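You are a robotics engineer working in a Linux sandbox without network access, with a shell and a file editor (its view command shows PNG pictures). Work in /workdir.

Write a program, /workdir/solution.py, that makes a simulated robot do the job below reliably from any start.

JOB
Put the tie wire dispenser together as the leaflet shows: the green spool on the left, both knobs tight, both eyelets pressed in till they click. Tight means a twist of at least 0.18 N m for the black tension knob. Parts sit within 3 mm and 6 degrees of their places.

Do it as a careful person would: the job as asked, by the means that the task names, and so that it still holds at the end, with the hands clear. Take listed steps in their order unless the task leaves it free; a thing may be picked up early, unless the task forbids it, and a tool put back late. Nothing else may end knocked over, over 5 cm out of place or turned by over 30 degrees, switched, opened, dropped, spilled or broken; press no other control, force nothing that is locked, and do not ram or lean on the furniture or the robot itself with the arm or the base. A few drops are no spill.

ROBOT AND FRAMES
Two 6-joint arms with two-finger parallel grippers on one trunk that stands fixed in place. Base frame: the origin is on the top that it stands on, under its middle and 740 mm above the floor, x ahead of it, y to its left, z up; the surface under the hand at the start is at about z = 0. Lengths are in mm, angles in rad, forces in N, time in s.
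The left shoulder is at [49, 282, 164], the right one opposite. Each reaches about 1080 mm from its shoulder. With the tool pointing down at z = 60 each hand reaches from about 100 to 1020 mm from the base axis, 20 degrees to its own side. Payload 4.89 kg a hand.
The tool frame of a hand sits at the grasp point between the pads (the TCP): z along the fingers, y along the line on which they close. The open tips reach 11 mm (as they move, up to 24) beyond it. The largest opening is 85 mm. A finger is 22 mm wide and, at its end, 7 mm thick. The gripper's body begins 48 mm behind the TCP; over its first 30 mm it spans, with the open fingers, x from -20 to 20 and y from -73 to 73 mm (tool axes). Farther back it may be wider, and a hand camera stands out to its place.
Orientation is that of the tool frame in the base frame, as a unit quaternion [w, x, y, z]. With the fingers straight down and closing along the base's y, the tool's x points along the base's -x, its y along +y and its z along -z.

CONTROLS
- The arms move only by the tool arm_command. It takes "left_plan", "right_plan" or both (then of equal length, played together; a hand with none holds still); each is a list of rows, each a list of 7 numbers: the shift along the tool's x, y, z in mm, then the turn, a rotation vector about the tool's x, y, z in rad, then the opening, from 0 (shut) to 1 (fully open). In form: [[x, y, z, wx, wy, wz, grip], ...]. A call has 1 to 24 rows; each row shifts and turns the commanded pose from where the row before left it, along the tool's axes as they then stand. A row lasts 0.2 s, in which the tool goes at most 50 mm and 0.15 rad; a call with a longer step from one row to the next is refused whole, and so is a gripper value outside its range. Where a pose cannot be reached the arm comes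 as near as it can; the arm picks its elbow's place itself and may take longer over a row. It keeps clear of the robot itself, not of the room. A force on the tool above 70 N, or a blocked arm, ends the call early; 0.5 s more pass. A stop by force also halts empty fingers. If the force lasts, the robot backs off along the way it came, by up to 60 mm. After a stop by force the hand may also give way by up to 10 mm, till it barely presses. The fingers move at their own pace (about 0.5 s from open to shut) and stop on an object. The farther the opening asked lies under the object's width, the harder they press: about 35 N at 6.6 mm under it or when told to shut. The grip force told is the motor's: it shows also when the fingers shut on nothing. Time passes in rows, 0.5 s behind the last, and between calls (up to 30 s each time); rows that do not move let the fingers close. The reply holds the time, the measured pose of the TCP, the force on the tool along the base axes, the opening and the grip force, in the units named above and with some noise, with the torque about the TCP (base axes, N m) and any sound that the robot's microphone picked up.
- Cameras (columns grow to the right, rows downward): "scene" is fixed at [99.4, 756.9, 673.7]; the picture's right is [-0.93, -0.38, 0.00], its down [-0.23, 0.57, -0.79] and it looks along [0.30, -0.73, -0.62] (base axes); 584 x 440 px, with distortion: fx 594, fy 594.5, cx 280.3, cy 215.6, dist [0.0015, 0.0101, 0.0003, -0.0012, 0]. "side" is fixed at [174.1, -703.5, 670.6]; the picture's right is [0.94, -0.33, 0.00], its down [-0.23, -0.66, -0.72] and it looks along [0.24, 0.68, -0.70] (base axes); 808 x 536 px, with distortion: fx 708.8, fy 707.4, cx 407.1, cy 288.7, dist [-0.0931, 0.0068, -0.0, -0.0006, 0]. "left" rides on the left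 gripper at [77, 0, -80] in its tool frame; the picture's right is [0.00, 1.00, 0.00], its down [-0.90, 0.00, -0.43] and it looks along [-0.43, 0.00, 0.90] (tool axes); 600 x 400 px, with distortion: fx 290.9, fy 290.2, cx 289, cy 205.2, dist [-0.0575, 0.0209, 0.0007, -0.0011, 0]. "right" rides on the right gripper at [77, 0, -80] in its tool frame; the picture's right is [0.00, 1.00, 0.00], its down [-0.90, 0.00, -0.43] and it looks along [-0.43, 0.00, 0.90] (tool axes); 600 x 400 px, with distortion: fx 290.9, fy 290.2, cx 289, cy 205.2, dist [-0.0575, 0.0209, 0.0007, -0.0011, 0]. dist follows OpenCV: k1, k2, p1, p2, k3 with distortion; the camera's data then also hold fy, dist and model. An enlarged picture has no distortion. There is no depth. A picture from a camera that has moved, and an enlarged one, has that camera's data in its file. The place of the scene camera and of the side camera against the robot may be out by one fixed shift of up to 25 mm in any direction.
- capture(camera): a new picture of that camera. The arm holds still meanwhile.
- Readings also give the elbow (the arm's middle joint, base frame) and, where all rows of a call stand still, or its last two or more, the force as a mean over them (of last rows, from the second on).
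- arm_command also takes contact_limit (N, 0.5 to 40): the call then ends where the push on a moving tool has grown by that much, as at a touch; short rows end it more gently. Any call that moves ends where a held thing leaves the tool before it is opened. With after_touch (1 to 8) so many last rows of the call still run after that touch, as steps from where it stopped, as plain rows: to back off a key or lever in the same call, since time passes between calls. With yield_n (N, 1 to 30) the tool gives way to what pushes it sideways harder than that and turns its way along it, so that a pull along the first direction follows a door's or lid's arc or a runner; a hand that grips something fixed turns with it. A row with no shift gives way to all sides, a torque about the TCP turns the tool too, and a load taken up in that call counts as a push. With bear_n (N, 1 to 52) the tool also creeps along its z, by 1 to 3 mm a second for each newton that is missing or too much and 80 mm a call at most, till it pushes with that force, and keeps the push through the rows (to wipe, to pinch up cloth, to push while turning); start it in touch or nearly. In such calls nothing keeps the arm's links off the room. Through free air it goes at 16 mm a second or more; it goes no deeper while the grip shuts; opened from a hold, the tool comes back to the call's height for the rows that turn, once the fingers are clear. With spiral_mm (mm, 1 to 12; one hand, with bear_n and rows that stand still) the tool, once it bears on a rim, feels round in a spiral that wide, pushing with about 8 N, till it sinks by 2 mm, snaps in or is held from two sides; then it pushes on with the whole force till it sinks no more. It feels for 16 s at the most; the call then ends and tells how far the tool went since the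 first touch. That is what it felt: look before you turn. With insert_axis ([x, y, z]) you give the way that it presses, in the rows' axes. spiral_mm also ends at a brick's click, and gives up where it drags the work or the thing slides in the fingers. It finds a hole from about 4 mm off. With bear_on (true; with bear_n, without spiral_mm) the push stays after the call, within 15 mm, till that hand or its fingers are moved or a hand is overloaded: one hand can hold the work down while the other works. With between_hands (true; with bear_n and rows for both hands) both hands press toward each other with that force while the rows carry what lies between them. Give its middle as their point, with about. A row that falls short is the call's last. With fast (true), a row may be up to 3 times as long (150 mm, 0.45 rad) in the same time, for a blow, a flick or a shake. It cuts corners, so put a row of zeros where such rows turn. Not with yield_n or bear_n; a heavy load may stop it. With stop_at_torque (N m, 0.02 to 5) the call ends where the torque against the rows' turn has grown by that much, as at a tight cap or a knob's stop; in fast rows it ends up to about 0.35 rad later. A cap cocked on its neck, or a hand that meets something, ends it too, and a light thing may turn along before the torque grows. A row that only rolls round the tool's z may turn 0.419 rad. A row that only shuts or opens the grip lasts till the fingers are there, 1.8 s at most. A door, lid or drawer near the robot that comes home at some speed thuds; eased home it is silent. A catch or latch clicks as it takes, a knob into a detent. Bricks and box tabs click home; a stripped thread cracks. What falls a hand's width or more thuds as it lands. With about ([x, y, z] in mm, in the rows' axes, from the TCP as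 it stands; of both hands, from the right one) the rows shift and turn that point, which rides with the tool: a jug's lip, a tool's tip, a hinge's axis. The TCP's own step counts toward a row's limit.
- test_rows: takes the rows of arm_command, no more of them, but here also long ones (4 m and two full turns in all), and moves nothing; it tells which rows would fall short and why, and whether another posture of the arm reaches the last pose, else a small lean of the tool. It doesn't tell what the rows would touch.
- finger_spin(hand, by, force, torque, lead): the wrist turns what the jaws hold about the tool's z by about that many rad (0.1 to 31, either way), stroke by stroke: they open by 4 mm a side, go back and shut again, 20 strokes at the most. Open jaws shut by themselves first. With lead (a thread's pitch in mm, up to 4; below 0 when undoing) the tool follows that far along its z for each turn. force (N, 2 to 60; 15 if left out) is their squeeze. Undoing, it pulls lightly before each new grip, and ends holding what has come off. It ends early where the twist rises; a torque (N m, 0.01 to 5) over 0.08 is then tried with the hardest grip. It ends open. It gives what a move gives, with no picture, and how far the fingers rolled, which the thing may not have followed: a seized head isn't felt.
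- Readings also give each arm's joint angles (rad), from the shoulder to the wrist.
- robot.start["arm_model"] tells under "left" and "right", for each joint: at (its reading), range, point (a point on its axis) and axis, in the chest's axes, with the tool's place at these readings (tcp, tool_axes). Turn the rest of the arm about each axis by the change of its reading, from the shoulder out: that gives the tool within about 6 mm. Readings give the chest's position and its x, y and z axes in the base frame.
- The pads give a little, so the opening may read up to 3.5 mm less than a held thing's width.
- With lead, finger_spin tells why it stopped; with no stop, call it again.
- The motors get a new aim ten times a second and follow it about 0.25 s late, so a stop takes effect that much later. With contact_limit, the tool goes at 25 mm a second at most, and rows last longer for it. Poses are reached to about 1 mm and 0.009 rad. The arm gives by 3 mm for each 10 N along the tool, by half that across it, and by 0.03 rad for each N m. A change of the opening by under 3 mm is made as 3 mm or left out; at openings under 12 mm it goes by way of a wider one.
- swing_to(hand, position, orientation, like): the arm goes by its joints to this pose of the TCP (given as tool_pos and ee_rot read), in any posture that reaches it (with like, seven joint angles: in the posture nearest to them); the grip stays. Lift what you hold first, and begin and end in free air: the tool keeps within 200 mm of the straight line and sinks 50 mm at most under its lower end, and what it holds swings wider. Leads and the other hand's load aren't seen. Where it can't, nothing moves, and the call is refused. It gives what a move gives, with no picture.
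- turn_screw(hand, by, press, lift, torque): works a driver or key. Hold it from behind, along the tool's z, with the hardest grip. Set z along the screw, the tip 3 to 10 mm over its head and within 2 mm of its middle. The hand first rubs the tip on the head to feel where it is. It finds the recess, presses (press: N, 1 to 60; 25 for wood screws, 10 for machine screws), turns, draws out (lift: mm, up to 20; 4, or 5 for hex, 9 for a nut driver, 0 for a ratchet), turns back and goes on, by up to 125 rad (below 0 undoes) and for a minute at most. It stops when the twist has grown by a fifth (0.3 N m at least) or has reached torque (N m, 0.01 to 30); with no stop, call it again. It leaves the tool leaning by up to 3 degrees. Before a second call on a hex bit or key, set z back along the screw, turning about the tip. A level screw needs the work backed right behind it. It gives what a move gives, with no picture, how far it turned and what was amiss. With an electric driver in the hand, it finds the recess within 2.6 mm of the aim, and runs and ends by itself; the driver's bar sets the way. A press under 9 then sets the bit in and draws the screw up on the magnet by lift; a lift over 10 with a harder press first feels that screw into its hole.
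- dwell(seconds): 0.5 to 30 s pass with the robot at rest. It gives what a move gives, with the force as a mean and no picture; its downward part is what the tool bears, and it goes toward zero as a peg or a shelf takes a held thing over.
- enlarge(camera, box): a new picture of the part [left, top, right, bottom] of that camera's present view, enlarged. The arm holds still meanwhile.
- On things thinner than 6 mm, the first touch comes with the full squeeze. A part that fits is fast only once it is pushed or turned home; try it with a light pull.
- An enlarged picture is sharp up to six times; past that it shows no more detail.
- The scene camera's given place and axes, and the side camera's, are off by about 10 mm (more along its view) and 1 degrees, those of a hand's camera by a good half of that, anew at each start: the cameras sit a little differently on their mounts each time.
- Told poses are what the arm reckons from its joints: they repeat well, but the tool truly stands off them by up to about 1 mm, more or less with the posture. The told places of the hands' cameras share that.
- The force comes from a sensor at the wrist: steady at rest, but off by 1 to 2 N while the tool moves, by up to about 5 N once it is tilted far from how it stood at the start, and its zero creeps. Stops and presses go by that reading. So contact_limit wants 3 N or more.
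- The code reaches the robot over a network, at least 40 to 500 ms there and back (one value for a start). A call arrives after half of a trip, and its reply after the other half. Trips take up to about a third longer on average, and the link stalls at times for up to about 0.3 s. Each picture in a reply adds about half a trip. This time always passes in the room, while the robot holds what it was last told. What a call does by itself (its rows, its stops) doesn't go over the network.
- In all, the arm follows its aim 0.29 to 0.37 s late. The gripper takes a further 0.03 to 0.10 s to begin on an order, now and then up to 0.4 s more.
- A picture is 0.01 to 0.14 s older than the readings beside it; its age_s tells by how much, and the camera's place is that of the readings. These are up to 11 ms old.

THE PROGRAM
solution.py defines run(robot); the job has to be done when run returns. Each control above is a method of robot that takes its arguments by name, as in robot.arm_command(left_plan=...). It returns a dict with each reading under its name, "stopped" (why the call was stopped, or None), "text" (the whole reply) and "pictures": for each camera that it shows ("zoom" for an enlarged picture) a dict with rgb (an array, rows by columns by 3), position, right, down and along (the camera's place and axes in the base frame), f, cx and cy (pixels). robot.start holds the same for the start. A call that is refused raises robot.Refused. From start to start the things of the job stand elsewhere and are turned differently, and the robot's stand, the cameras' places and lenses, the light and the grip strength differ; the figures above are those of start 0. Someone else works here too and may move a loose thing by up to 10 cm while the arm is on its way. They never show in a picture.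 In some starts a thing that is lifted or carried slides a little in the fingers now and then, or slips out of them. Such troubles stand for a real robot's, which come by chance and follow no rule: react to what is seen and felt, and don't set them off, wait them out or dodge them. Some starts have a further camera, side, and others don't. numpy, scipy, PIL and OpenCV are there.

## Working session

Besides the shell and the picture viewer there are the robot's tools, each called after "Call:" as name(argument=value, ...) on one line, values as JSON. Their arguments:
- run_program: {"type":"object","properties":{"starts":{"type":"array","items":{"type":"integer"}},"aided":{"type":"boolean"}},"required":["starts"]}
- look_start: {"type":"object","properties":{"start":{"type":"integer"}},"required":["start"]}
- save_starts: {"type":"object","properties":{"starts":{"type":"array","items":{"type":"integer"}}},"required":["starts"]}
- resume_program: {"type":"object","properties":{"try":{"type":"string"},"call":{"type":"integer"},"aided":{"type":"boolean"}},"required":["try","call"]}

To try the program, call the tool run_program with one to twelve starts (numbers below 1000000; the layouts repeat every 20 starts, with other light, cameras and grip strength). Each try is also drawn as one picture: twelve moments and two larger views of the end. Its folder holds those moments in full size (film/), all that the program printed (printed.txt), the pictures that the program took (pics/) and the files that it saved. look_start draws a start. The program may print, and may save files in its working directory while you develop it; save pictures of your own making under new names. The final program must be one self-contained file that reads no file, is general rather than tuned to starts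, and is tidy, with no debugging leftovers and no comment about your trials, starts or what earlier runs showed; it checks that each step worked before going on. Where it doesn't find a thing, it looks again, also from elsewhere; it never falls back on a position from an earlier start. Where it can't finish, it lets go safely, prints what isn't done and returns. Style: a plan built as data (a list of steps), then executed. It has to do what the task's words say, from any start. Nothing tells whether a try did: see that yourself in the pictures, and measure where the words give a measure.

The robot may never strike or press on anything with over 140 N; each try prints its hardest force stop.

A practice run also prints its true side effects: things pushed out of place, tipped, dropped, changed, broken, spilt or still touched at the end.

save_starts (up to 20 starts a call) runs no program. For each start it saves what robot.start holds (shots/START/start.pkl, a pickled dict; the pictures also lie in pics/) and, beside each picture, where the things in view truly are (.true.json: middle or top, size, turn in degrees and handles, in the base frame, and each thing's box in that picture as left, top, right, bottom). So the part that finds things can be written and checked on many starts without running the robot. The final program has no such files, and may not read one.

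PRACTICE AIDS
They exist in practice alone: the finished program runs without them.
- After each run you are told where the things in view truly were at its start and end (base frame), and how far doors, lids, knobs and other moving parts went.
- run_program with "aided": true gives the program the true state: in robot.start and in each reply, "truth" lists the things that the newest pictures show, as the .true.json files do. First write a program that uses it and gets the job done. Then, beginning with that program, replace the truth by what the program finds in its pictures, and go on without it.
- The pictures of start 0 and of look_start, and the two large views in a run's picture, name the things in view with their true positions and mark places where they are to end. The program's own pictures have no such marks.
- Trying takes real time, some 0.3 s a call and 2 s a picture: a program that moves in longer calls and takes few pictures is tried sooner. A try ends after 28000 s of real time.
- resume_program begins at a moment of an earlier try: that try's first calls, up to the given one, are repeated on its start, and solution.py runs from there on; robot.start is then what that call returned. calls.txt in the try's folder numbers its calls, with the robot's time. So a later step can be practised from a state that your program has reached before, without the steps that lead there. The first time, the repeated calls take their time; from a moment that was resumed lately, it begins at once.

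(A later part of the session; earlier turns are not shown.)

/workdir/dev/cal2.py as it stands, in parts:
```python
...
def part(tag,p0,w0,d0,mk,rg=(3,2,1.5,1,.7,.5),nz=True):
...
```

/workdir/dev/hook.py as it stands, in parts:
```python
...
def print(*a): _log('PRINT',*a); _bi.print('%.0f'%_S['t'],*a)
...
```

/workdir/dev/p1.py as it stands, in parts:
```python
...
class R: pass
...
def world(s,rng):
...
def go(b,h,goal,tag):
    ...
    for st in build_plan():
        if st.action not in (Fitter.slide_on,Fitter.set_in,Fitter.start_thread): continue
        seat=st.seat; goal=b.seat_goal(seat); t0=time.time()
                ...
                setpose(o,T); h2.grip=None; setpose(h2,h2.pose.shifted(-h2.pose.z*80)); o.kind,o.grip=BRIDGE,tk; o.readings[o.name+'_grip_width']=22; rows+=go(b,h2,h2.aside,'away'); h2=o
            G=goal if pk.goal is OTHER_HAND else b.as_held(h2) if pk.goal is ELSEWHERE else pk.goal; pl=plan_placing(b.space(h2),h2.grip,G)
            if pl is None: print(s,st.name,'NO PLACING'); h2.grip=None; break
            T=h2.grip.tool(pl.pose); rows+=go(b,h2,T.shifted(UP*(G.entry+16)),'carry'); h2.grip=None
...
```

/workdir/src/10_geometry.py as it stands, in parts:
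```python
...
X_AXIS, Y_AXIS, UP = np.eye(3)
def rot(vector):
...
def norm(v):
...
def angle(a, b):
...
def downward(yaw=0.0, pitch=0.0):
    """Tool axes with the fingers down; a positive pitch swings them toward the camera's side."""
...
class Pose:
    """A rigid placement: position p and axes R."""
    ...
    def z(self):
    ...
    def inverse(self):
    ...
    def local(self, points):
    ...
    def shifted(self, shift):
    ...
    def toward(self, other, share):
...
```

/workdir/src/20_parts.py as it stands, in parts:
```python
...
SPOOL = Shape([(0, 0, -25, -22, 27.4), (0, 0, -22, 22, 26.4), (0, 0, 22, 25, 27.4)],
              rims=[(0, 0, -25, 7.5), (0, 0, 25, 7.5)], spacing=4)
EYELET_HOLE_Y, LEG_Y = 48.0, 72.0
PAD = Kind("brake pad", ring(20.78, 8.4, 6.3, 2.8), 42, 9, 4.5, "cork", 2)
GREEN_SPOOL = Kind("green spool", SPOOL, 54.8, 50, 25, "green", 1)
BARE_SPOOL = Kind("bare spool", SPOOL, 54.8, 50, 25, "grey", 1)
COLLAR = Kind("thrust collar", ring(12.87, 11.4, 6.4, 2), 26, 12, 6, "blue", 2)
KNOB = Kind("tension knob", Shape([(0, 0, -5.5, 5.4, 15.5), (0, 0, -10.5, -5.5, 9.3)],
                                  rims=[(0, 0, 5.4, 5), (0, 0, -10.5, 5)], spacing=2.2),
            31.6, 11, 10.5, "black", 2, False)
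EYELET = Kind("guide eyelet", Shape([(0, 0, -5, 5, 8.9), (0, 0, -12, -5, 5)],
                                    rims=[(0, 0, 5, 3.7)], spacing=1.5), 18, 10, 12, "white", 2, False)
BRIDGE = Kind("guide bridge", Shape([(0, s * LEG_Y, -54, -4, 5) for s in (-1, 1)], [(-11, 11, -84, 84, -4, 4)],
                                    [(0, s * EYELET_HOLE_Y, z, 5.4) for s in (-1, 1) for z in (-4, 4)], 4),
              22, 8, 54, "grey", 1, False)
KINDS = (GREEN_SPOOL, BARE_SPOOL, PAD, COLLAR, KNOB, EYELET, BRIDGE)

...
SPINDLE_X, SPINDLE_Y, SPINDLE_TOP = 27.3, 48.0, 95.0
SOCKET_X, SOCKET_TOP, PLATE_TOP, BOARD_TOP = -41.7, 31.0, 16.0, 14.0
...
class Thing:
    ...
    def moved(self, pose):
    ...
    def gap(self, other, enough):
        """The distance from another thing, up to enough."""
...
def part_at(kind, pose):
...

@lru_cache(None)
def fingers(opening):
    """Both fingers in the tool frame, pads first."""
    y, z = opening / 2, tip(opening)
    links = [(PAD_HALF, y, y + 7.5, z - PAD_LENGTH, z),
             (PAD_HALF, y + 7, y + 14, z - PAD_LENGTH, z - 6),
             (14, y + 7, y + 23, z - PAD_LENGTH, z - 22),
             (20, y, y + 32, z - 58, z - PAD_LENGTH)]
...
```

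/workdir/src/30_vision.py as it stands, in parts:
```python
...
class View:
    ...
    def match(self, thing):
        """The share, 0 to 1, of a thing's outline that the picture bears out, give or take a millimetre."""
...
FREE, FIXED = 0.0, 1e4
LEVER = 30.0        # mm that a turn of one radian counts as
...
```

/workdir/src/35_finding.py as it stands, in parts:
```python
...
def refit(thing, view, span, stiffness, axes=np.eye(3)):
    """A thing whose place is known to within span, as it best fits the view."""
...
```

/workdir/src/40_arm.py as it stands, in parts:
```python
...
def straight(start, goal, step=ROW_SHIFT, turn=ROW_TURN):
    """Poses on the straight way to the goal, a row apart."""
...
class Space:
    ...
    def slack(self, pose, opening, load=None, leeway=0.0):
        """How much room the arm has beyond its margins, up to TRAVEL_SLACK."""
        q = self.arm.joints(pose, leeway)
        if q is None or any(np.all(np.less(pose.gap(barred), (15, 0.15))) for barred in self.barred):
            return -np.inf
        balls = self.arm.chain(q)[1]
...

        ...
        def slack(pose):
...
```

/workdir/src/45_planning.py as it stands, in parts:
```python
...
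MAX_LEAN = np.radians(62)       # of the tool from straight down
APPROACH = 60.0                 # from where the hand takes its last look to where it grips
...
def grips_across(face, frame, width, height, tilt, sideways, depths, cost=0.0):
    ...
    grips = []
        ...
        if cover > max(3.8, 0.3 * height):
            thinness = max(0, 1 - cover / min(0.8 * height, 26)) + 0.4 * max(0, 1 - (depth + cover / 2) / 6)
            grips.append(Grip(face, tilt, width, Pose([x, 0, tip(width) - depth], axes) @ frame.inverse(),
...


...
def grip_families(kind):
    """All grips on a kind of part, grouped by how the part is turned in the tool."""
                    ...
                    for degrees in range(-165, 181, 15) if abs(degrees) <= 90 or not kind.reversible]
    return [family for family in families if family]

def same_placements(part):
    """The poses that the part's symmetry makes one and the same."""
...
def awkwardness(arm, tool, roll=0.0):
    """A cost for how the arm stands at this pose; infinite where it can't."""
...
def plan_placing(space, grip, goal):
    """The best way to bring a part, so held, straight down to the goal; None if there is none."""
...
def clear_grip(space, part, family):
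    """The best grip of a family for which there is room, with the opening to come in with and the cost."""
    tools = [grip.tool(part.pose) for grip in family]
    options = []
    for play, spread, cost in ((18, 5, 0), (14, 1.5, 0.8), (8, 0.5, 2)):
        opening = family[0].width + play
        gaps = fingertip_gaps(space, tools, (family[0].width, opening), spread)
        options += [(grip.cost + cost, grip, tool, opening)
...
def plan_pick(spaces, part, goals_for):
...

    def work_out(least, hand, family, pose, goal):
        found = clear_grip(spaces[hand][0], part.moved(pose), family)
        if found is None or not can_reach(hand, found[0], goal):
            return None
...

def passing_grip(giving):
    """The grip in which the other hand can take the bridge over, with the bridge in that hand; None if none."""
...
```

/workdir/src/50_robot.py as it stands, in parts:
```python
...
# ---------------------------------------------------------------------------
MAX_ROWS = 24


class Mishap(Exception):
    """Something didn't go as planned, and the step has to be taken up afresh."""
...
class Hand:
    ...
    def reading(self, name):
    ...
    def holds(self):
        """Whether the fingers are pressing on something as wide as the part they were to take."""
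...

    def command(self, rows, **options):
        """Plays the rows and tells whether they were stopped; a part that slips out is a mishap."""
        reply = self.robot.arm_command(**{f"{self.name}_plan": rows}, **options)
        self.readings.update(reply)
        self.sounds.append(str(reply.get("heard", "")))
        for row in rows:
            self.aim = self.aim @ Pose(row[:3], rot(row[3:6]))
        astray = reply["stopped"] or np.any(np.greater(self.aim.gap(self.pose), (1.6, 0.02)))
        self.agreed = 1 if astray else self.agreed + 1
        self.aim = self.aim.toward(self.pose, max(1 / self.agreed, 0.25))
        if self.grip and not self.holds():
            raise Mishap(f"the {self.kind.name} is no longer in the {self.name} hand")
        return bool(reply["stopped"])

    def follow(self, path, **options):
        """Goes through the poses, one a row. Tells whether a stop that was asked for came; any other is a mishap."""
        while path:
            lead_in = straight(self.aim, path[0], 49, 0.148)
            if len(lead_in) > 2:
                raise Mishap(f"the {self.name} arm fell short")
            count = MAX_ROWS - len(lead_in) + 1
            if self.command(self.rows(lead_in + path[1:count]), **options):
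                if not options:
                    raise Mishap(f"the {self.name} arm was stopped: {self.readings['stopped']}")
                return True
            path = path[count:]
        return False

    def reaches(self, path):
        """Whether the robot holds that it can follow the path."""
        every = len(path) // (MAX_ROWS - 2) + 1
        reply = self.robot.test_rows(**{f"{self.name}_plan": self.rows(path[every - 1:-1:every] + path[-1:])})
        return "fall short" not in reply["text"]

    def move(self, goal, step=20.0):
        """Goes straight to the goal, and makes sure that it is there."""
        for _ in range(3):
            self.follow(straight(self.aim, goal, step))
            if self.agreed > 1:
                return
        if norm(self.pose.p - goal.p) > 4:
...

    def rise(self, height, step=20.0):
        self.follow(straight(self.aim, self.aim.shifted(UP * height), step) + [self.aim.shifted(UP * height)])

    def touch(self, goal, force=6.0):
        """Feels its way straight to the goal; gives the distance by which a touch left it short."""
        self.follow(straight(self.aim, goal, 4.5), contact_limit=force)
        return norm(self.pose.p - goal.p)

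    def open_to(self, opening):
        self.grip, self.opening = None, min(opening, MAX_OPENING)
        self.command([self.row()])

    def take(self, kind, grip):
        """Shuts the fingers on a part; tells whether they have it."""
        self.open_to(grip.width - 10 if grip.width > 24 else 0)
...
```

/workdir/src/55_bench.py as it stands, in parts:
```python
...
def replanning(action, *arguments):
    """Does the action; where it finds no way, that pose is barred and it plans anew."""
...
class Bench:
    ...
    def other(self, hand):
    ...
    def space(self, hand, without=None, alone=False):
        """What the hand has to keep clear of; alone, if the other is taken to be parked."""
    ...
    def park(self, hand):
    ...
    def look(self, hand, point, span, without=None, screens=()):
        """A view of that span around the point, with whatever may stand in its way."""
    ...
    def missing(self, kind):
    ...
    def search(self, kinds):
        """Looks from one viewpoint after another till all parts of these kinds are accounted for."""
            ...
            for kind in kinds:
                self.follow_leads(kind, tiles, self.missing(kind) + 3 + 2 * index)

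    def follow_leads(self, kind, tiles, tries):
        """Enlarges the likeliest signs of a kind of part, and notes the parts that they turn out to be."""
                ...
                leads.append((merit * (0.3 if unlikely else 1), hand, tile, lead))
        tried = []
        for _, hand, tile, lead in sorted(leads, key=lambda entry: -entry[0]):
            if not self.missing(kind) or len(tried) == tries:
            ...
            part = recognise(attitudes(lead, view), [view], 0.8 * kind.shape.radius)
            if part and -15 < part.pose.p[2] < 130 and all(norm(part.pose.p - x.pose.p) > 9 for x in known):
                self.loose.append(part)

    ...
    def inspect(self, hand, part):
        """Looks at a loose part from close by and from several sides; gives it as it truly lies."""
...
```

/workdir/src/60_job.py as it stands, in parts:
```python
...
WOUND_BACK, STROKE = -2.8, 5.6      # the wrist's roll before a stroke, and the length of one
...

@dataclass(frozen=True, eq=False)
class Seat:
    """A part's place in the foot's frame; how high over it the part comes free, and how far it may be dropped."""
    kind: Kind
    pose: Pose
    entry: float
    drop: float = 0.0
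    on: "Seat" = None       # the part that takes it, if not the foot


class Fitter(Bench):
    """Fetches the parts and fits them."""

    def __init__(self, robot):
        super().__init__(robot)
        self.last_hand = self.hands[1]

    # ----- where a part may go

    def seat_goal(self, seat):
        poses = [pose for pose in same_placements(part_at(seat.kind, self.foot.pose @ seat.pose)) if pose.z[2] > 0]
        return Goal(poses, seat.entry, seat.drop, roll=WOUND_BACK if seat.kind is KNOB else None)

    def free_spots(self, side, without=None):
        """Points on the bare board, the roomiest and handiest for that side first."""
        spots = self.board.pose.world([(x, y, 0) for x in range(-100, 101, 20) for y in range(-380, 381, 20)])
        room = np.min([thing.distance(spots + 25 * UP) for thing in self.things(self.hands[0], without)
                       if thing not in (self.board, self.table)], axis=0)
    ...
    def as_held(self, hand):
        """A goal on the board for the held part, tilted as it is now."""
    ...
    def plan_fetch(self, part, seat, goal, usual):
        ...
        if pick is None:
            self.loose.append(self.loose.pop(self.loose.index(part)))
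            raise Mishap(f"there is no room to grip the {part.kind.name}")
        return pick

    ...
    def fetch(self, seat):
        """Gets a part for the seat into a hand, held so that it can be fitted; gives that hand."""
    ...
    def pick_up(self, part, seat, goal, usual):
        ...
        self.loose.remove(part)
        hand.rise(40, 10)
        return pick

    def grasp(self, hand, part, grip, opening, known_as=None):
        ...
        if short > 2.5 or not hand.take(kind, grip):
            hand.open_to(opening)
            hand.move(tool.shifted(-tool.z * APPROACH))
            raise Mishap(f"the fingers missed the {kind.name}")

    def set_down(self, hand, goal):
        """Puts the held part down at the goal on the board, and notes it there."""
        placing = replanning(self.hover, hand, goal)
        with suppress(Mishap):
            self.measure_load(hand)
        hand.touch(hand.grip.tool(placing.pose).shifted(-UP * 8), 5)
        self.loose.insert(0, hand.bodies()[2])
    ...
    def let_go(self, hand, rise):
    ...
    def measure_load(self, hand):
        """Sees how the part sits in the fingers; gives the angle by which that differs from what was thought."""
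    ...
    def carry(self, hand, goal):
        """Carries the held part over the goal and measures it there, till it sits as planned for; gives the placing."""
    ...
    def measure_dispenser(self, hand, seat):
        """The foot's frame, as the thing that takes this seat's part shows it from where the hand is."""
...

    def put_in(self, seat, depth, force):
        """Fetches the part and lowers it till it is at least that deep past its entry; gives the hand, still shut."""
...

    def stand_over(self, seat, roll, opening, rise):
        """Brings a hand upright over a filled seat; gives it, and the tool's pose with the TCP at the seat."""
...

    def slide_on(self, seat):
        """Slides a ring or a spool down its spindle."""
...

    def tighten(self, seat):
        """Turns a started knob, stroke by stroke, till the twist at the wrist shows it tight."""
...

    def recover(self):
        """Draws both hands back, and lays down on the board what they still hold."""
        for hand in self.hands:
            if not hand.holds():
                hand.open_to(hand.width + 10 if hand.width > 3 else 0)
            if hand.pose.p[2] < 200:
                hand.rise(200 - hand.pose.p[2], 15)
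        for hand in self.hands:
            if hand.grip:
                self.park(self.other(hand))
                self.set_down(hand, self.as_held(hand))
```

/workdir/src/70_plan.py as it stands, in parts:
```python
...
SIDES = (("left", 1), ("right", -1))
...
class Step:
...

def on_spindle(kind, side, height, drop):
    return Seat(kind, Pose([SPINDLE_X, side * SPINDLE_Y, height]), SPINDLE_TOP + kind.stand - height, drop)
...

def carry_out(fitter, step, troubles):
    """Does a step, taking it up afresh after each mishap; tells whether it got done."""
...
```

View /workdir/runs/013_start11/v158.jpg

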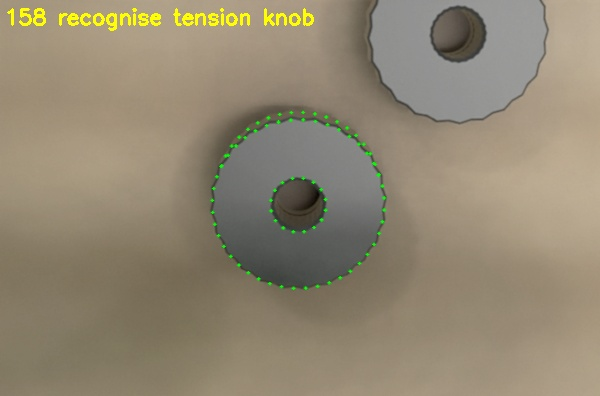

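```bash
cd /workdir; python - <<'E'
import re,glob
import numpy as np
rows=[]
for f in sorted(glob.glob('runs/01[1-3]_*/log.txt')):
    insearch=False
    for l in open(f):
        if '> search' in l: insearch=True
        if re.search(r'> (inspect|slide_on|start_thread|set_in)',l): insearch=False
        m=re.search(r'#\d+ recognise <([a-z ]+) \[.*-> <.* m ([\d.]+) err \[([^\]]*)\] tilt (\S+)',l)
        if m and insearch:
            e=np.array(m.group(3).split(),float); rows.append((m.group(1).strip(),float(m.group(2)),np.linalg.norm(e),f[5:16],m.group(4)))
from collections import defaultdict
D=defaultdict(list)
for r in rows: D[r[0]].append(r)
for k,v in D.items():
    print(k,' '.join('%.2f%s'%(r[1],'*(%d,%s)'%(r[2],r[3][9:]) if r[2]>12 else '') for r in sorted(v,key=lambda r:r[1])))
E
sed -n 1262,1290p runs/013_start11/log.txt
```

```text
green spool 0.73 0.75 0.76 0.77 0.78 0.78 0.80 0.82 0.85 0.87
bare spool 0.74 0.76 0.82 0.83 0.84 0.85 0.86 0.86 0.88
brake pad 0.64 0.87 0.89 0.89 0.89 0.90 0.90 0.90 0.91 0.93 0.94 0.94 0.95 0.95 0.96 0.96 0.97 0.97 0.97 0.99
thrust collar 0.76 0.86 0.87 0.88 0.88 0.89 0.89 0.89 0.90 0.90 0.90 0.90 0.90 0.90 0.91 0.92 0.93 0.93 0.94 0.94
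guide eyelet 0.75 0.80 0.85 0.86 0.86 0.87 0.88 0.88 0.88 0.88 0.90 0.90 0.92 0.94 0.95 0.95 0.98 0.98
guide bridge 0.84*(41,1/) 0.86 0.87 0.88 0.88 0.90*(194,2/) 0.93 0.93*(43,11) 0.94*(42,1/)
tension knob 0.62*(615,19) 0.66*(309,11) 0.70*(241,11) 0.79 0.79 0.80 0.81 0.82 0.83 0.84 0.85 0.86 0.86 0.87 0.89 0.91 0.93 0.93 0.93 0.93 0.94
1191.3    > carry right <goal [402.   77.  111.9]>
1191.3     > hover right <goal [402.   77.  111.9]>
1191.3      > travel right [377.2  69.8 155.2] z[-0.  0. -1.]
1197.6       c742 R 24  [377.4  44.4 154.9] F [-0.2 -0.6  0.2] Tz 0.020 w 32.1 g 23.8 j6 -2.44   
1198.9       c743 R 3  [376.7  70.6 155.2] F [-0.1  0.   0.6] Tz 0.010 w 32.1 g 23.4 j6 -2.66   
1198.9     < hover <placing [402.   77.  111.9] drop 0>
1198.9     > measure_load right
1198.9      #164 fit_held <tension knob [376.8  70.1 135.9] z[-0.001 -0.004  1.   ]> -> <tension knob [376.6  70.1 135.5] z[-0.016 -0.009  1.   ]> m 0.87 err [ 0.6 -0.9 -0.1] tilt 1/3  0.2s
1198.9     < measure_load 0.02
1198.9    < carry <placing [402.   77.  111.9] drop 0>
1198.9    > measure_dispenser right <seat tension knob +48>
1198.9     #165 refit <thing [375.7  28.8  14.4] z[ 0. -0.  1.]> -> <thing [376.2  29.3  14.3] z[ 0. -0.  1.]> m 0.66   0.2s
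1198.9    < measure_dispenser [376.2  29.3  14.3] z[ 0. -0.  1.]
1200.8    c746 R 2  [404.   78.4 154.9] F [-0.1 -0.1  0.3] Tz 0.000 w 32.1 g 23.7 j6 -2.67   
1201.7    c747 R 1  [404.2  78.1 143. ] F [-0.2  0.1  0.7] Tz 0.020 w 32.1 g 23.4 j6 -2.67   
1203.1    c748 R 4 {'contact_limit': 5} [404.1  77.7 138.1] F [-0.1  0.2  1.1] Tz 0.050 w 31.6 g 23.3 j6 -2.68  stopped in row 4 (right hand): the force on the tool changed by as much as was asked; the commanded pose now lies on the row's line, as far along as the tool got 
1203.1   < put_in [right, [404.4  77.4 131.4] z[-0.015 -0.005 -1.   ]]
1207.6   c749 R 19 {'bear_n': 5} [402.4  76.9 137.5] F [-4.6 -3.5  4.1] Tz 0.030 w 31.6 g 22.9 j6 -0.12   
1212.1   c750 R 19 {'bear_n': 5} [402.7  78.4 136.8] F [-3.  -0.1  3.4] Tz 0.040 w 31.3 g 23.0 j6 2.46   
1213.8   c751 R 5  [402.8  78.6 136.3] F [-4.6 -0.9 11.6] Tz 0.030 w 31.3 g 22.4 j6 2.46   
1213.8   ! Mishap the knob's thread hasn't taken
1213.8  PRINT left knob started: the knob's thread hasn't taken
1213.8  > recover
1214.7   c752 L 1  [368.4 559.5 400.1] F [-0.1  0.5 -0.6] Tz 0.020 w 85.3 g 0.1 j6 -0.83   
1216.1   c753 R 6  [403.2  78.2 181. ] F [-0.1  0.   0.5] Tz 0.000 w 21.3 g 0.2 j6 2.46  stopped in row 4 (right hand): the held thing left the tool; the commanded pose is now the measured one 
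1216.1   ! Mishap the tension knob is no longer in the right hand
1216.1  PRINT left knob started: the tension knob is no longer in the right hand
1216.1  > recover
1217.0   c754 L 1  [368.5 559.5 400. ] F [-0.4  0.5 -0.8] Tz 0.020 w 85.3 g 0.1 j6 -0.83   
```

View /workdir/runs/013_start11/v014.jpg

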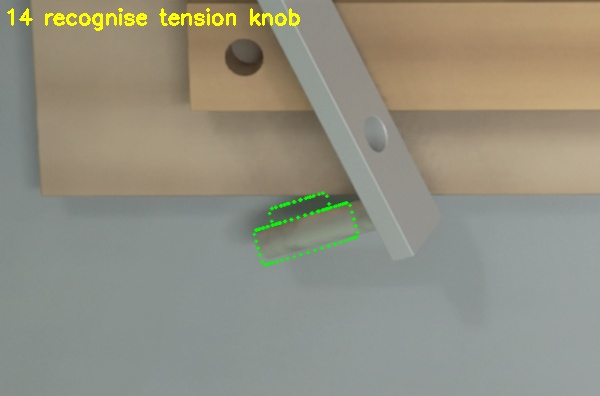

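```bash
cd /workdir; grep -n "collar" runs/013_start11/log.txt | grep -E "plan_fetch|< inspect|PRINT" | cut -c1-220 | head -24; grep -n "< plan_fetch" runs/013_start11/log.txt | cut -c1-200 | head -20; grep -rh "torque" runs/00[2-7]*/printed.txt | cut -c1-300 | sort | uniq | head -5
```

```text
260: 220.9     < inspect <thrust collar [197.7 119.2  13.1] z[0.984 0.178 0.006]>
262: 220.9      > plan_fetch <thrust collar [197.7 119.2  13.1] z[0.984 0.178 0.006]> <seat thrust collar +48> <goal [402.   77.   95.4]> left
292: 254.5     < inspect <thrust collar [373.3 220.4  27.2] z[ 0.996 -0.083  0.016]>
294: 254.5      > plan_fetch <thrust collar [373.3 220.4  27.2] z[ 0.996 -0.083  0.016]> <seat thrust collar +48> <goal [402.   77.   95.4]> left
324: 289.5     < inspect <thrust collar [374.8 226.5  27.2] z[ 0.996 -0.09   0.017]>
326: 289.5      > plan_fetch <thrust collar [374.8 226.5  27.2] z[ 0.996 -0.09   0.017]> <seat thrust collar +48> <goal [402.   77.   95.4]> left
356: 325.6     < inspect <thrust collar [374.3 229.3  27.1] z[ 0.997 -0.078  0.01 ]>
358: 325.6      > plan_fetch <thrust collar [374.3 229.3  27.1] z[ 0.997 -0.078  0.01 ]> <seat thrust collar +48> <goal [402.   77.   95.4]> left
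384: 355.3  PRINT left thrust collar: the thrust collar can't be had in a fit grip
399: 365.9     < inspect <thrust collar [375.2 229.   27.2] z[-0.996  0.085  0.016]>
401: 365.9      > plan_fetch <thrust collar [375.2 229.   27.2] z[-0.996  0.085  0.016]> <seat thrust collar +48> <goal [402.   77.   95.4]> left
431: 400.4     < inspect <thrust collar [374.7 229.4  27.1] z[ 0.997 -0.078  0.007]>
433: 400.4      > plan_fetch <thrust collar [374.7 229.4  27.1] z[ 0.997 -0.078  0.007]> <seat thrust collar +48> <goal [402.   77.   95.4]> left
463: 435.8     < inspect <thrust collar [373.8 227.9  27.1] z[ 0.997 -0.07   0.012]>
465: 435.8      > plan_fetch <thrust collar [373.8 227.9  27.1] z[ 0.997 -0.07   0.012]> <seat thrust collar +48> <goal [402.   77.   95.4]> left
495: 471.8     < inspect <thrust collar [374.8 228.7  27.1] z[ 0.998 -0.066  0.004]>
497: 471.8      > plan_fetch <thrust collar [374.8 228.7  27.1] z[ 0.998 -0.066  0.004]> <seat thrust collar +48> <goal [402.   77.   95.4]> left
523: 498.7  PRINT left thrust collar: the thrust collar can't be had in a fit grip
538: 509.3     < inspect <thrust collar [374.4 229.4  27.1] z[ 0.998 -0.059  0.001]>
540: 509.3      > plan_fetch <thrust collar [374.4 229.4  27.1] z[ 0.998 -0.059  0.001]> <seat thrust collar +48> <goal [402.   77.   95.4]> left
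570: 544.4     < inspect <thrust collar [373.2 226.6  27. ] z[-0.998  0.055  0.001]>
572: 544.4      > plan_fetch <thrust collar [373.2 226.6  27. ] z[-0.998  0.055  0.001]> <seat thrust collar +48> <goal [402.   77.   95.4]> left
602: 577.7     < inspect <thrust collar [374.7 229.   27.1] z[-0.999  0.05   0.001]>
604: 577.7      > plan_fetch <thrust collar [374.7 229.   27.1] z[-0.999  0.05   0.001]> <seat thrust collar +48> <goal [402.   77.   95.4]> left
81:  86.2      < plan_fetch <pick left <top tau 0 held [ 0.   0.  19.2] z[ 0.  0. -1.]> open 60 <goal [402.   77.   34.9]> cost 0.2>
126: 118.4      < plan_fetch <pick left <top tau 45 held [-8.5  0.  20.2] z[ 0.707  0.    -0.707]> open 60 <goal [402.2 -19.   34.9]> cost 2.9>
173: 159.0      < plan_fetch <pick left <top tau 0 held [ 0.   0.  18.1] z[ 0.  0. -1.]> open 73 <goal [402.   77.   64.4]> cost 0.0>
218: 189.7      < plan_fetch <pick left <top tau 0 held [ 0.   0.  18.1] z[ 0.  0. -1.]> open 73 <goal [402.2 -19.   64.4]> cost 0.0>
263: 220.9      < plan_fetch <pick left <top tau -90 held [-6.5  0.  22.3] z[-1.  0. -0.]> open 44 ELSEWHERE cost 12.2>
295: 254.5      < plan_fetch <pick left <top tau -90 held [ 0.   0.  22.3] z[-1.  0. -0.]> open 44 ELSEWHERE cost 12.0>
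327: 289.5      < plan_fetch <pick left <top tau -90 held [ 0.   0.  22.3] z[-1.  0. -0.]> open 44 ELSEWHERE cost 12.0>
359: 325.6      < plan_fetch <pick left <top tau -90 held [ 0.   0.  22.3] z[-1.  0. -0.]> open 44 ELSEWHERE cost 12.0>
402: 365.9      < plan_fetch <pick left <top tau -90 held [ 0.   0.  22.3] z[-1.  0. -0.]> open 44 ELSEWHERE cost 12.0>
434: 400.4      < plan_fetch <pick left <top tau -90 held [ 0.   0.  22.3] z[-1.  0. -0.]> open 44 ELSEWHERE cost 12.0>
466: 435.8      < plan_fetch <pick left <top tau -90 held [ 0.   0.  22.3] z[-1.  0. -0.]> open 44 ELSEWHERE cost 12.0>
498: 471.8      < plan_fetch <pick left <top tau -90 held [ 0.   0.  22.3] z[-1.  0. -0.]> open 44 ELSEWHERE cost 12.0>
541: 509.3      < plan_fetch <pick left <top tau -90 held [ 0.   0.  22.3] z[-1.  0. -0.]> open 44 ELSEWHERE cost 12.0>
573: 544.4      < plan_fetch <pick left <top tau -90 held [ 0.   0.  22.3] z[-1.  0. -0.]> open 44 ELSEWHERE cost 12.0>
605: 577.7      < plan_fetch <pick left <top tau -90 held [ 0.   0.  22.3] z[-1.  0. -0.]> open 44 ELSEWHERE cost 12.0>
637: 612.8      < plan_fetch <pick left <top tau -90 held [ 0.   0.  22.3] z[-1.  0. -0.]> open 44 ELSEWHERE cost 12.0>
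680: 652.1      < plan_fetch <pick left <top tau -90 held [ 0.   0.  22.3] z[-1.  0. -0.]> open 44 ELSEWHERE cost 12.0>
712: 686.9      < plan_fetch <pick left <top tau -90 held [ 0.   0.  22.3] z[-1.  0. -0.]> open 44 ELSEWHERE cost 12.0>
744: 720.8      < plan_fetch <pick left <top tau -90 held [ 0.   0.  22.3] z[-1.  0. -0.]> open 44 ELSEWHERE cost 12.0>
776: 755.8      < plan_fetch <pick left <top tau -90 held [ 0.   0.  22.3] z[-1.  0. -0.]> open 44 ELSEWHERE cost 12.0>
dict_keys(['stopped', 'text', 'time', 'left_tool_pos', 'left_ee_rot', 'left_ft_force', 'left_ft_torque', 'left_grip_width', 'left_grip_force', 'left_joint angles', 'left_elbow', 'right_tool_pos', 'right_ee_rot', 'right_ft_force', 'right_ft_torque', 'right_grip_width', 'right_grip_force', 'right_join
left_ft_torque: [-0.01, 0.09, 0.0]
left_ft_torque: [-0.02, 0.05, 0.01]
left_ft_torque: [0.11, 0.22, -0.04]
right_ft_torque: [0.02, 0.01, -0.01]
```

```bash
cd /workdir; cat > dev/ed.py <<'E'
def sub(f,a,b,n=1):
    p='src/'+f if not f.startswith('dev') else f
    import glob
    p=glob.glob(p+'*')[0]
    s=open(p).read()
    assert s.count(a)>=1,('missing',f,a[:60])
    assert n==0 or s.count(a)==n,('count',f,s.count(a),a[:60])
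    open(p,'w').write(s.replace(a,b))
def between(f,a,b,new):
    import glob
    p=glob.glob('src/'+f+'*')[0]; s=open(p).read(); i=s.index(a); j=s.index(b,i) if b else len(s)
    open(p,'w').write(s[:i]+new+s[j:])
E
python - <<'E'
exec(open('dev/ed.py').read())
# --- hand
between('50','    def command(self','    def reaches(self','''    def command(self, rows, **options):
        """Plays the rows and tells whether they were stopped; a part that slips out is a mishap."""
        reply = self.robot.arm_command(**{f"{self.name}_plan": rows}, **options)
        self.readings.update(reply)
        self.sounds.append(str(reply.get("heard", "")))
        way, pose = [self.aim], self.pose
        for row in rows:
            start = way[-1]
            way += [start @ Pose(np.multiply(row[:3], share), rot(np.multiply(row[3:6], share)))
                    for share in np.arange(1, 11) / 10]
        self.aim = way[-1]
        if "line" in (reply["stopped"] or ""):
            self.aim = min(way, key=lambda aim: np.dot(aim.gap(pose), (1, LEVER)))
        elif reply["stopped"] or "spiral_mm" in options:
            self.aim = pose
        elif "bear_n" in options:
            self.aim = self.aim @ Pose(UP * (self.aim.local(pose.p)[2] + GIVE[2] * options["bear_n"]))
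        if self.grip and not self.holds():
            raise Mishap(f"the {self.kind.name} is no longer in the {self.name} hand")
        return bool(reply["stopped"])

    def follow(self, path, **options):
        """Goes through the poses, one a row. Tells whether a stop that was asked for came; any other is a mishap."""
        while path:
            lead_in = straight(self.aim, path[0], 49, 0.148)
            if len(lead_in) > 2:
                raise Mishap(f"the {self.name} arm fell short")
            count = MAX_ROWS - len(lead_in) + 1
            if self.command(self.rows(lead_in + path[1:count]), **options):
                if not options:
                    raise Mishap(f"the {self.name} arm was stopped: {self.readings['stopped']}")
                return True
            if not options:
                astray = np.any(np.greater(self.aim.gap(self.pose), (1.6, 0.02)))
                self.agreed = 1 if astray else self.agreed + 1
                self.aim = self.aim.toward(self.pose, max(1 / self.agreed, 0.25))
            path = path[count:]
        return False

''')
between('50','    def rise(self','    def touch(self','''    def rise(self, height, step=20.0):
        self.follow(straight(self.aim, self.aim.shifted(UP * height), step) + [self.aim.shifted(UP * height)])

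    def lift(self, height):
        """Raises what it holds, gently; what turns out to be fast to something is let go."""
        if self.touch(self.aim.shifted(UP * height), 12 if self.kind.shape is SPOOL else 6.5) > 4:
            self.open_to(self.width + 12)
            raise Mishap(f"the {self.kind.name} is caught on something")

    def ease(self, idle):
        """A row that gives way to the sideways force that has come on since the idle reading."""
        return self.row((self.reading("ft_force") - idle) @ self.aim.R * GIVE * [1, 1, 0])

''')
sub('50','MAX_ROWS = 24\n','MAX_ROWS = 24\nGIVE = np.array([0.15, 0.15, 0.3])      # mm by which the arm gives to a newton, along the tool\'s axes\n')
# --- planning
sub('40','(15, 0.15))) for barred','(15, 0.3))) for barred')
sub('45','0.4 * max(0, 1 - (depth + cover / 2) / 6)','0.4 * max(0, 1 - (depth + cover * abs(np.cos(tilt)) / 2) / 6)')
sub('45','''    tools = [grip.tool(part.pose) for grip in family]
    options = []
''','''    tools = [grip.tool(part.pose) for grip in family]
    if space.slack(tools[0].shifted(-tools[0].z * 20), family[0].width, None, 0.05) < -12:
        return None
    options = []
''')
sub('45','''    def work_out(least, hand, family, pose, goal):
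        found = clear_grip(spaces[hand][0], part.moved(pose), family)
''','''    @lru_cache(None)
    def can_grip(hand, family, pose):
        return clear_grip(spaces[hand][0], part.moved(pose), family)

    def work_out(least, hand, family, pose, goal):
        found = can_grip(hand, family, pose)
''')
sub('45','    return [family for family in families if family]','    return [tuple(family) for family in families if family]')
sub('45','''def passing_grip(giving):''','''def lies_open(space, part):
    """Whether the hand could come at a round part, so placed, from within 45 degrees of its axis."""
    axis = part.pose.z
    for axis in (axis, -axis) if part.kind.reversible else (axis,):
        yaw, lean = np.arctan2(axis[1], axis[0]), np.clip(angle(axis, UP) - np.pi / 4, 0, MAX_LEAN)
        for axes in (downward(yaw, lean), downward(yaw + np.pi, -lean)):
            tool = Pose(part.pose.p, axes)
            if all(space.slack(tool.shifted(-tool.z * back), part.kind.width) > 5 for back in (50, APPROACH + 30)):
                return True
    return False


def passing_grip(giving):''')
# --- bench
sub('20','KINDS = (GREEN_SPOOL, BARE_SPOOL, PAD, COLLAR, KNOB, EYELET, BRIDGE)','KINDS = (GREEN_SPOOL, BARE_SPOOL, PAD, COLLAR, BRIDGE, KNOB, EYELET)')
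sub('55','self.follow_leads(kind, tiles, self.missing(kind) + 3 + 2 * index)','self.follow_leads(kind, tiles, index)')
sub('55','def follow_leads(self, kind, tiles, tries):','def follow_leads(self, kind, tiles, failures):')
sub('55','''        tried = []
''','''        tried, tries = [], self.missing(kind) + 3 + 2 * failures
        least = (0.76 if kind in (KNOB, EYELET) else 0.68) - 0.05 * failures
''')
sub('55','''            if part and -15 < part.pose.p[2] < 130 and all(norm(part.pose.p - x.pose.p) > 9 for x in known):
''','''            if (part and view.match(part) > least and -15 < part.pose.p[2] < 130
                    and all(norm(part.pose.p - x.pose.p) > 9 for x in known)):
''')
# --- job
between('60','@dataclass(frozen=True, eq=False)\nclass Seat','    # ----- where a part may go','''@dataclass(frozen=True, eq=False)
class Seat:
    """A part's place in the foot's frame, and how the part goes in."""
    kind: Kind
    pose: Pose
    entry: float            # how high over it the part comes free
    drop: float = 0.0       # how high over it the part may be let go
    proud: float = 2.5      # how high over it the part may stand, till a later step brings it home
    on: "Seat" = None       # the part that takes it, if not the foot

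    def has(self, part, foot):
        """Whether the part is on this seat."""
        pose = foot.pose.inverse() @ part.pose
        offset = pose.p - self.pose.p
        square = abs(pose.R[1, 1]) > 0.995 or self.kind is not BRIDGE
        return norm(offset[:2]) < 2.8 and -2.5 < offset[2] < self.proud and pose.z[2] > 0.985 and square


class Fitter(Bench):
    """Fetches the parts and fits them."""

    def __init__(self, robot):
        super().__init__(robot)
        self.last_hand = self.hands[1]
        self.pending = None     # a seat that a part was lowered to, but hasn't been seen on

''')
sub('60','''            self.loose.append(self.loose.pop(self.loose.index(part)))
''','''            self.loose.append(self.loose.pop(self.loose.index(part)))
            self.barred.clear()
''')
sub('60','''        hand.rise(40, 10)
        return pick''','''        hand.lift(25)
        return pick''')
sub('60','''            hand.open_to(opening)
            hand.move(tool.shifted(-tool.z * APPROACH))
''','''            hand.open_to(opening)
            hand.move(tool.shifted(-tool.z * APPROACH))
            self.barred.append((hand, tool))
''')
sub('60','''        placing = replanning(self.hover, hand, goal)
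        with suppress(Mishap):
            self.measure_load(hand)
''','''        spaces = [self.space(each, alone=True) for each in self.hands]
        handy = [pose for pose in goal.poses if any(lies_open(space, part_at(hand.kind, pose)) for space in spaces)]
        if plan_placing(self.space(hand), hand.grip, replace(goal, poses=handy)):
            goal = replace(goal, poses=handy)
        placing = replanning(self.hover, hand, goal)
        with suppress(Mishap):
            self.measure_load(hand)
''')
between('60','    def put_in(self','    def stand_over(self','''    def put_in(self, hand, seat):
        """Lowers the held part into its seat, as far as it goes freely or may be dropped from."""
        goal = self.seat_goal(seat)
        for attempt in range(3):
            placing = self.carry(hand, goal)
            frame = self.measure_dispenser(hand, seat)
            tool = hand.grip.tool(frame @ self.foot.pose.inverse() @ placing.pose)
            above = tool.shifted(UP * (seat.entry + 4))
            hand.move(above.shifted(UP * max(hand.pose.p[2] - above.p[2], 0)))
            hand.move(above)
            self.pending, highest = seat, tool.p[2] + seat.drop + seat.proud
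            hand.touch(tool.shifted(UP * (placing.drop or -2)), 8 if seat.kind.shape is SPOOL else 5.5)
            if attempt and hand.pose.p[2] > highest:
                hand.command([hand.row()] * 2, bear_n=9, spiral_mm=3, insert_axis=list(map(float, -UP @ tool.R)))
            if hand.pose.p[2] <= highest:
                return
            hand.lift(above.p[2] + 10 - hand.pose.p[2])
            self.pending = None
        raise Mishap(f"the {seat.kind.name} doesn't go in")

    def start_thread(self, hand):
        """Turns a knob that rests on its stud, and makes sure by a light pull that the thread has taken."""
        idle = hand.reading("ft_force") * [1, 1, 0]
        while hand.roll < STROKE + WOUND_BACK - 1:
            turn = min(1.6, STROKE + WOUND_BACK - hand.roll)
            if hand.command([hand.ease(idle)] + [hand.row(turn=-UP @ hand.aim.R * turn / 4)] * 4, bear_n=4.5):
                raise Mishap("the knob can't be turned")
        hand.command([hand.ease(idle), hand.row(UP @ hand.aim.R * 3.5)] + [hand.row()] * 3)
        if hand.reading("ft_force")[2] > -2.5:
            hand.lift(20)
            self.pending = None
            raise Mishap("the knob's thread hasn't taken")
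        hand.command([hand.row(-UP @ hand.aim.R * 2)])

    def confirm(self, hand, seat):
        """Makes sure by a look that the part is on its seat."""
        expected = part_at(seat.kind, hand.foot.pose @ seat.pose.shifted(UP * (seat.proud - 2.5) / 2))
        view = self.look(hand, expected.pose.p, 2.2 * seat.kind.shape.radius + 30)
        seen = refit(expected, view, 6, (2, 2, 0, FIXED, FIXED, 0))
        if view.match(seen) < 0.45 or not seat.has(seen, hand.foot):
            raise Mishap(f"the {seat.kind.name} doesn't seem to sit right")
        self.pending = None
        self.filled.append(seat)

''')
between('60','    def slide_on(self','    def tighten(self','''    def place(self, seat):
        """Fetches a part and puts it on its seat, unless it has got there already."""
        if seat not in self.filled:
            hand = self.fetch(seat)
            self.put_in(hand, seat)
            if seat.kind is KNOB:
                self.start_thread(hand)
            self.let_go(hand, seat.entry + 45)
            self.confirm(hand, seat)

''')
between('60','    def recover(self',None,'''    def recover(self):
        """Draws both hands back, lays down what they still hold, and sees what became of a part left at a seat."""
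        for hand in self.hands:
            if not hand.holds():
                hand.open_to(hand.width + 10 if hand.width > 3 else 0)
            elif self.pending:
                hand.lift(self.pending.entry + 10)
                self.pending = None
            if hand.pose.p[2] < 200:
                hand.rise(200 - hand.pose.p[2], 15)
        for hand in self.hands:
            if hand.grip:
                self.park(self.other(hand))
                self.set_down(hand, self.as_held(hand))
        if self.pending:
            seat, hand, self.pending = self.pending, self.last_hand, None
            self.loose.insert(0, part_at(seat.kind, hand.foot.pose @ seat.pose.shifted(UP * seat.entry / 3)))
            if seat.has(self.inspect(hand, self.loose[0]), hand.foot):
                del self.loose[0]
                self.filled.append(seat)
''')
between('70','def on_spindle','def carry_out','''def on_spindle(kind, side, height, drop, proud=2.5):
    return Seat(kind, Pose([SPINDLE_X, side * SPINDLE_Y, height]), SPINDLE_TOP + kind.stand - height, drop, proud)


def build_plan():
    """The leaflet's steps, in its order."""
    bridge = Seat(BRIDGE, Pose([SOCKET_X, 0, 70]), 15)
    plan = [Step("look the bench over", Fitter.survey)]
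    plan += [Step(f"{name} brake pad", Fitter.place, on_spindle(PAD, side, 20.5, 39)) for name, side in SIDES]
    plan += [Step("green spool on the left", Fitter.place, on_spindle(GREEN_SPOOL, 1, 50, 6)),
             Step("bare spool on the right", Fitter.place, on_spindle(BARE_SPOOL, -1, 50, 6))]
    plan += [Step(f"{name} thrust collar", Fitter.place, on_spindle(COLLAR, side, 81, 6)) for name, side in SIDES]
    for name, side in SIDES:
        knob = on_spindle(KNOB, side, 97.5, 0, 10.5)
        plan += [Step(f"{name} knob started", Fitter.place, knob), Step(f"{name} knob tight", Fitter.tighten, knob)]
    plan += [Step("guide bridge", Fitter.place, bridge)]
    for name, side in SIDES:
        eyelet = Seat(EYELET, Pose([SOCKET_X, side * EYELET_HOLE_Y, 79]), 7, 0, 3.5, bridge)
        plan += [Step(f"{name} eyelet set in", Fitter.place, eyelet),
                 Step(f"{name} eyelet clicked home", Fitter.press_home, eyelet)]
    return plan + [Step("hands clear", Fitter.clear_hands)]


''')
sub('dev/p1.py','if st.action not in (Fitter.slide_on,Fitter.set_in,Fitter.start_thread): continue','if st.action is not Fitter.place: continue')
sub('dev/p1.py','''pl=plan_placing(b.space(h2),h2.grip,G)
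''','''
            if G is not goal:
                sp=[b.space(e,alone=True) for e in b.hands]; hd=[p for p in G.poses if any(lies_open(s_,part_at(h2.kind,p)) for s_ in sp)]
                print('   handy',len(hd),'of',len(G.poses))
                if plan_placing(b.space(h2),h2.grip,replace(G,poses=hd)): G=replace(G,poses=hd)
            pl=plan_placing(b.space(h2),h2.grip,G)
''')
E
python - <<'E'
exec(open('dev/base.py').read())
print(downward(0,.5)[:,2], downward(np.pi,-.5)[:,2])
E
grep -rh "stopped" runs/00[2-7]*/calls.txt runs/00[2-7]*/printed.txt | grep -i torq | cut -c1-400 | head -3; grep -h "stopped in" runs/013*/log.txt | sed 's/.*hand): //' | sort | uniq -c; python dev/p1.py 6 11 7 2>&1 | tail -40
```

```text
[-0.48  0.   -0.88] [-0.48  0.   -0.88]
dict_keys(['stopped', 'text', 'time', 'left_tool_pos', 'left_ee_rot', 'left_ft_force', 'left_ft_torque', 'left_grip_width', 'left_grip_force', 'left_joint angles', 'left_elbow', 'right_tool_pos', 'right_ee_rot', 'right_ft_force', 'right_ft_torque', 'right_grip_width', 'right_grip_force', 'right_joint angles', 'right_elbow', "left joints allow a turn about the tool's z of", "right joints allow a tu
      1 it sank and bears again, or is held from two sides; the commanded pose is now the measured one time: 1007.5
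      1 it sank and bears again, or is held from two sides; the commanded pose is now the measured one time: 345.1
      1 it sank and bears again, or is held from two sides; the commanded pose is now the measured one time: 359.0
      1 it sank and bears again, or is held from two sides; the commanded pose is now the measured one time: 403.6
      1 it sank and bears again, or is held from two sides; the commanded pose is now the measured one time: 418.0
      1 it sank and bears again, or is held from two sides; the commanded pose is now the measured one time: 480.3
      1 it sank and bears again, or is held from two sides; the commanded pose is now the measured one time: 487.2
      1 it sank and bears again, or is held from two sides; the commanded pose is now the measured one time: 495.2
      1 it sank and bears again, or is held from two sides; the commanded pose is now the measured one time: 500.4
      1 it sank and bears again, or is held from two sides; the commanded pose is now the measured one time: 556.7
      1 it sank and bears again, or is held from two sides; the commanded pose is now the measured one time: 558.4
      1 it sank and bears again, or is held from two sides; the commanded pose is now the measured one time: 571.5
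      1 it sank and bears again, or is held from two sides; the commanded pose is now the measured one time: 571.6
      1 it sank and bears again, or is held from two sides; the commanded pose is now the measured one time: 591.7
      1 it sank and bears again, or is held from two sides; the commanded pose is now the measured one time: 609.9
      1 it sank and bears again, or is held from two sides; the commanded pose is now the measured one time: 632.2
      1 it sank and bears again, or is held from two sides; the commanded pose is now the measured one time: 634.1
      1 it sank and bears again, or is held from two sides; the commanded pose is now the measured one time: 646.6
      1 it sank and bears again, or is held from two sides; the commanded pose is now the measured one time: 689.0
      1 it sank and bears again, or is held from two sides; the commanded pose is now the measured one time: 702.5
      1 it sank and bears again, or is held from two sides; the commanded pose is now the measured one time: 706.2
      1 it sank and bears again, or is held from two sides; the commanded pose is now the measured one time: 707.3
      1 it sank and bears again, or is held from two sides; the commanded pose is now the measured one time: 717.6
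      1 it sank and bears again, or is held from two sides; the commanded pose is now the measured one time: 721.4
      1 it sank and bears again, or is held from two sides; the commanded pose is now the measured one time: 782.9
      1 it sank and bears again, or is held from two sides; the commanded pose is now the measured one time: 802.0
    122 the force on the tool changed by as much as was asked; the commanded pose now lies on the row's line, as far along as the tool got 
      2 the force on the tool passed its limit at 70 N (the readings are from after the stop); the commanded pose is now the measured one 
      8 the held thing left the tool; the commanded pose is now the measured one 
   handy 24 of 24
6 left brake pad    [155. 354.  14.] tilt 28   tau 75 lean 50 gc 1.0 play 18 cost 14.1 drop 0 ELSEWHERE 1.5s
   handy 24 of 24
6 right knob starte [ 153. -305.   16.] tilt 54   tau 75 lean 33 gc 0.5 play 18 cost 13.0 drop 0 ELSEWHERE 1.4s
   handy 24 of 24
6 right knob starte [ 225. -170.   30.] tilt 54   tau 45 lean 15 gc 0.0 play 18 cost 4.9 drop 1 stage 2.1s
6 rows 637 cpu 9
11 left brake pad    [178. 376.   4.] tilt 0   tau 45 lean 45 gc 0.9 play 18 cost 3.1 drop 0 direct 1.9s
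   handy 18 of 24
11 left thrust colla [199. 120.  13.] tilt 89   tau -90 lean 14 gc 1.0 play 14 cost 14.0 drop 0 ELSEWHERE 4.0s
11 left thrust colla [375. 230.  27.] tilt 89   tau -45 lean 44 gc 0.0 play 18 cost 2.3 drop 6 direct 4.5s
11 right thrust coll [170. 307.   6.] tilt 0   tau 29 lean 29 gc 0.4 play 18 cost 1.6 drop 0 direct 0.5s
   handy 24 of 24
11 right knob starte [ 201. -312.   14.] tilt 28   tau 45 lean 30 gc 0.5 play 18 cost 5.4 drop 0 stage 0.8s
11 guide bridge      [ 463. -357.   41.] tilt 65 l side tau 0 lean 23 gc 0.9 play 18 cost 4.2 drop 0 pass [ 370. -150.  250.] st -25 25 0.7s
11 rows 634 cpu 11
7 left thrust colla [183. 353.   6.] tilt 0   tau -29 lean 29 gc 0.4 play 18 cost 2.5 drop 0 direct 1.4s
   handy 24 of 24
7 right knob starte [ 224. -260.   25.] tilt 0   tau 14 lean 14 gc 0.0 play 18 cost 3.3 drop 0 stage 0.5s
7 guide bridge      [ 278. -437.   21.] tilt 82 l side tau 20 lean 25 gc 0.0 play 18 cost 3.3 drop 0 pass [300. 150. 250.] st 6 -45 1.0s
   handy 15 of 24
7 left eyelet set i [ 343. -188.   23.] tilt 89   tau 90 lean 14 gc 0.7 play 18 cost 12.8 drop 3 ELSEWHERE 1.7s
   handy 15 of 24
7 left eyelet set i [ 315. -190.   23.] tilt 89   tau 90 lean 0 gc 0.0 play 18 cost 12.1 drop 0 ELSEWHERE 4.8s
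   handy 15 of 24
7 left eyelet set i [ 315. -190.   23.] tilt 89   tau 90 lean 0 gc 0.0 play 18 cost 12.1 drop 0 ELSEWHERE 7.8s
   handy 15 of 24
7 right eyelet set  [ 315. -190.   23.] tilt 89   tau 90 lean 0 gc 0.0 play 18 cost 12.1 drop 0 ELSEWHERE 3.1s
   handy 15 of 24
7 right eyelet set  [ 315. -190.   23.] tilt 89   tau 90 lean 0 gc 0.0 play 18 cost 12.1 drop 0 ELSEWHERE 6.1s
   handy 15 of 24
7 right eyelet set  [ 315. -190.   23.] tilt 89   tau 90 lean 0 gc 0.0 play 18 cost 12.1 drop 0 ELSEWHERE 9.2s
7 rows 684 cpu 23
```

```bash
cd /workdir; cat > dev/p2.py <<'E'
import sys
src=open('dev/p1.py').read().split("if __name__")[0]; exec(src)
b=world(7,np.random.default_rng(0))
plan=[s for s in build_plan() if s.action is Fitter.place]
b.filled=[s.seat for s in plan[:9]]; b.loose=[]
seat=plan[9].seat; goal=b.seat_goal(seat)
for yaw in (0,1.57,3.14,4.71):
  part=part_at(EYELET,Pose([315,-190,23],rot(UP*yaw)@rot(Y_AXIS*1.56)))
  for h in b.hands:
    sp=b.space(h,None,alone=True)
    out=[]
    for fam in grip_families(EYELET):
        for pose in same_placements(part):
            a=awkwardness(h.arm,fam[0].tool(pose))
            if a<9 and abs(fam[0].tilt)<1.1:
                t=fam[0].tool(pose); r=clear_grip(sp,part.moved(pose),fam)
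                if r or abs((pose.R[2,1]))<.05: out.append('tau%d a%.1f s%.0f %s'%(round(np.degrees(fam[0].tilt)),a,sp.slack(t.shifted(-t.z*20),18,None,.05),r and round(r[2],1)))
    print(yaw,h.name,lies_open(sp,part),out)
E
python dev/p2.py
```

```text
0 left True ['tau-60 a0.4 s15 0.1', 'tau-60 a0.5 s13 2.2', 'tau-60 a0.5 s13 2.2', 'tau-45 a0.9 s12 0.1', 'tau-45 a1.0 s8 2.8', 'tau-45 a1.0 s8 2.8', 'tau-30 a1.6 s1 None', 'tau30 a2.2 s-14 None', 'tau45 a1.4 s-1 None', 'tau60 a1.0 s13 2.2', 'tau60 a0.9 s15 0.1', 'tau60 a0.9 s13 2.2']
0 right True ['tau-60 a0.4 s15 0.1', 'tau-60 a0.5 s13 2.2', 'tau-60 a0.5 s13 2.2', 'tau-45 a0.9 s12 0.1', 'tau-45 a1.0 s8 2.8', 'tau-45 a1.0 s8 2.8', 'tau-30 a1.6 s1 None', 'tau60 a1.1 s13 2.2', 'tau60 a1.1 s15 0.1']
1.57 left False ['tau-60 a0.9 s15 0.1', 'tau-60 a1.0 s13 2.2', 'tau-60 a1.0 s13 2.2', 'tau-45 a1.4 s-11 None', 'tau-30 a2.1 s-41 None', 'tau30 a1.6 s-41 None', 'tau45 a0.9 s-14 None', 'tau60 a0.4 s-17 None']
1.57 right False ['tau-60 a0.5 s15 0.1', 'tau-60 a0.6 s13 2.2', 'tau-60 a0.5 s13 2.2', 'tau-45 a0.9 s-11 None', 'tau-45 a1.0 s-4 2.8', 'tau-30 a1.6 s-41 None', 'tau30 a2.2 s-41 None', 'tau45 a1.4 s-14 None', 'tau60 a0.8 s-17 None']
3.14 left False ['tau-60 a0.9 s-1 None', 'tau-60 a0.8 s13 2.2', 'tau-45 a1.6 s1 None', 'tau-30 a2.6 s-35 None', 'tau30 a2.3 s-35 None', 'tau45 a1.4 s1 None', 'tau60 a0.6 s-1 None', 'tau60 a0.6 s13 2.2']
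3.14 right False ['tau-60 a1.1 s13 2.2', 'tau-45 a2.3 s8 2.8', 'tau45 a1.8 s8 2.8', 'tau60 a0.6 s13 2.2']
4.71 left False ['tau-60 a0.4 s-14 None', 'tau-60 a0.5 s13 2.2', 'tau-45 a0.9 s-18 None', 'tau45 a1.5 s-18 None', 'tau60 a1.0 s13 2.2', 'tau60 a1.0 s-14 None']
4.71 right True ['tau-60 a1.2 s15 0.1', 'tau-60 a0.7 s13 2.2', 'tau-45 a1.1 s8 2.8', 'tau45 a1.3 s8 2.8', 'tau60 a0.7 s13 2.2', 'tau60 a1.3 s15 0.1']
```

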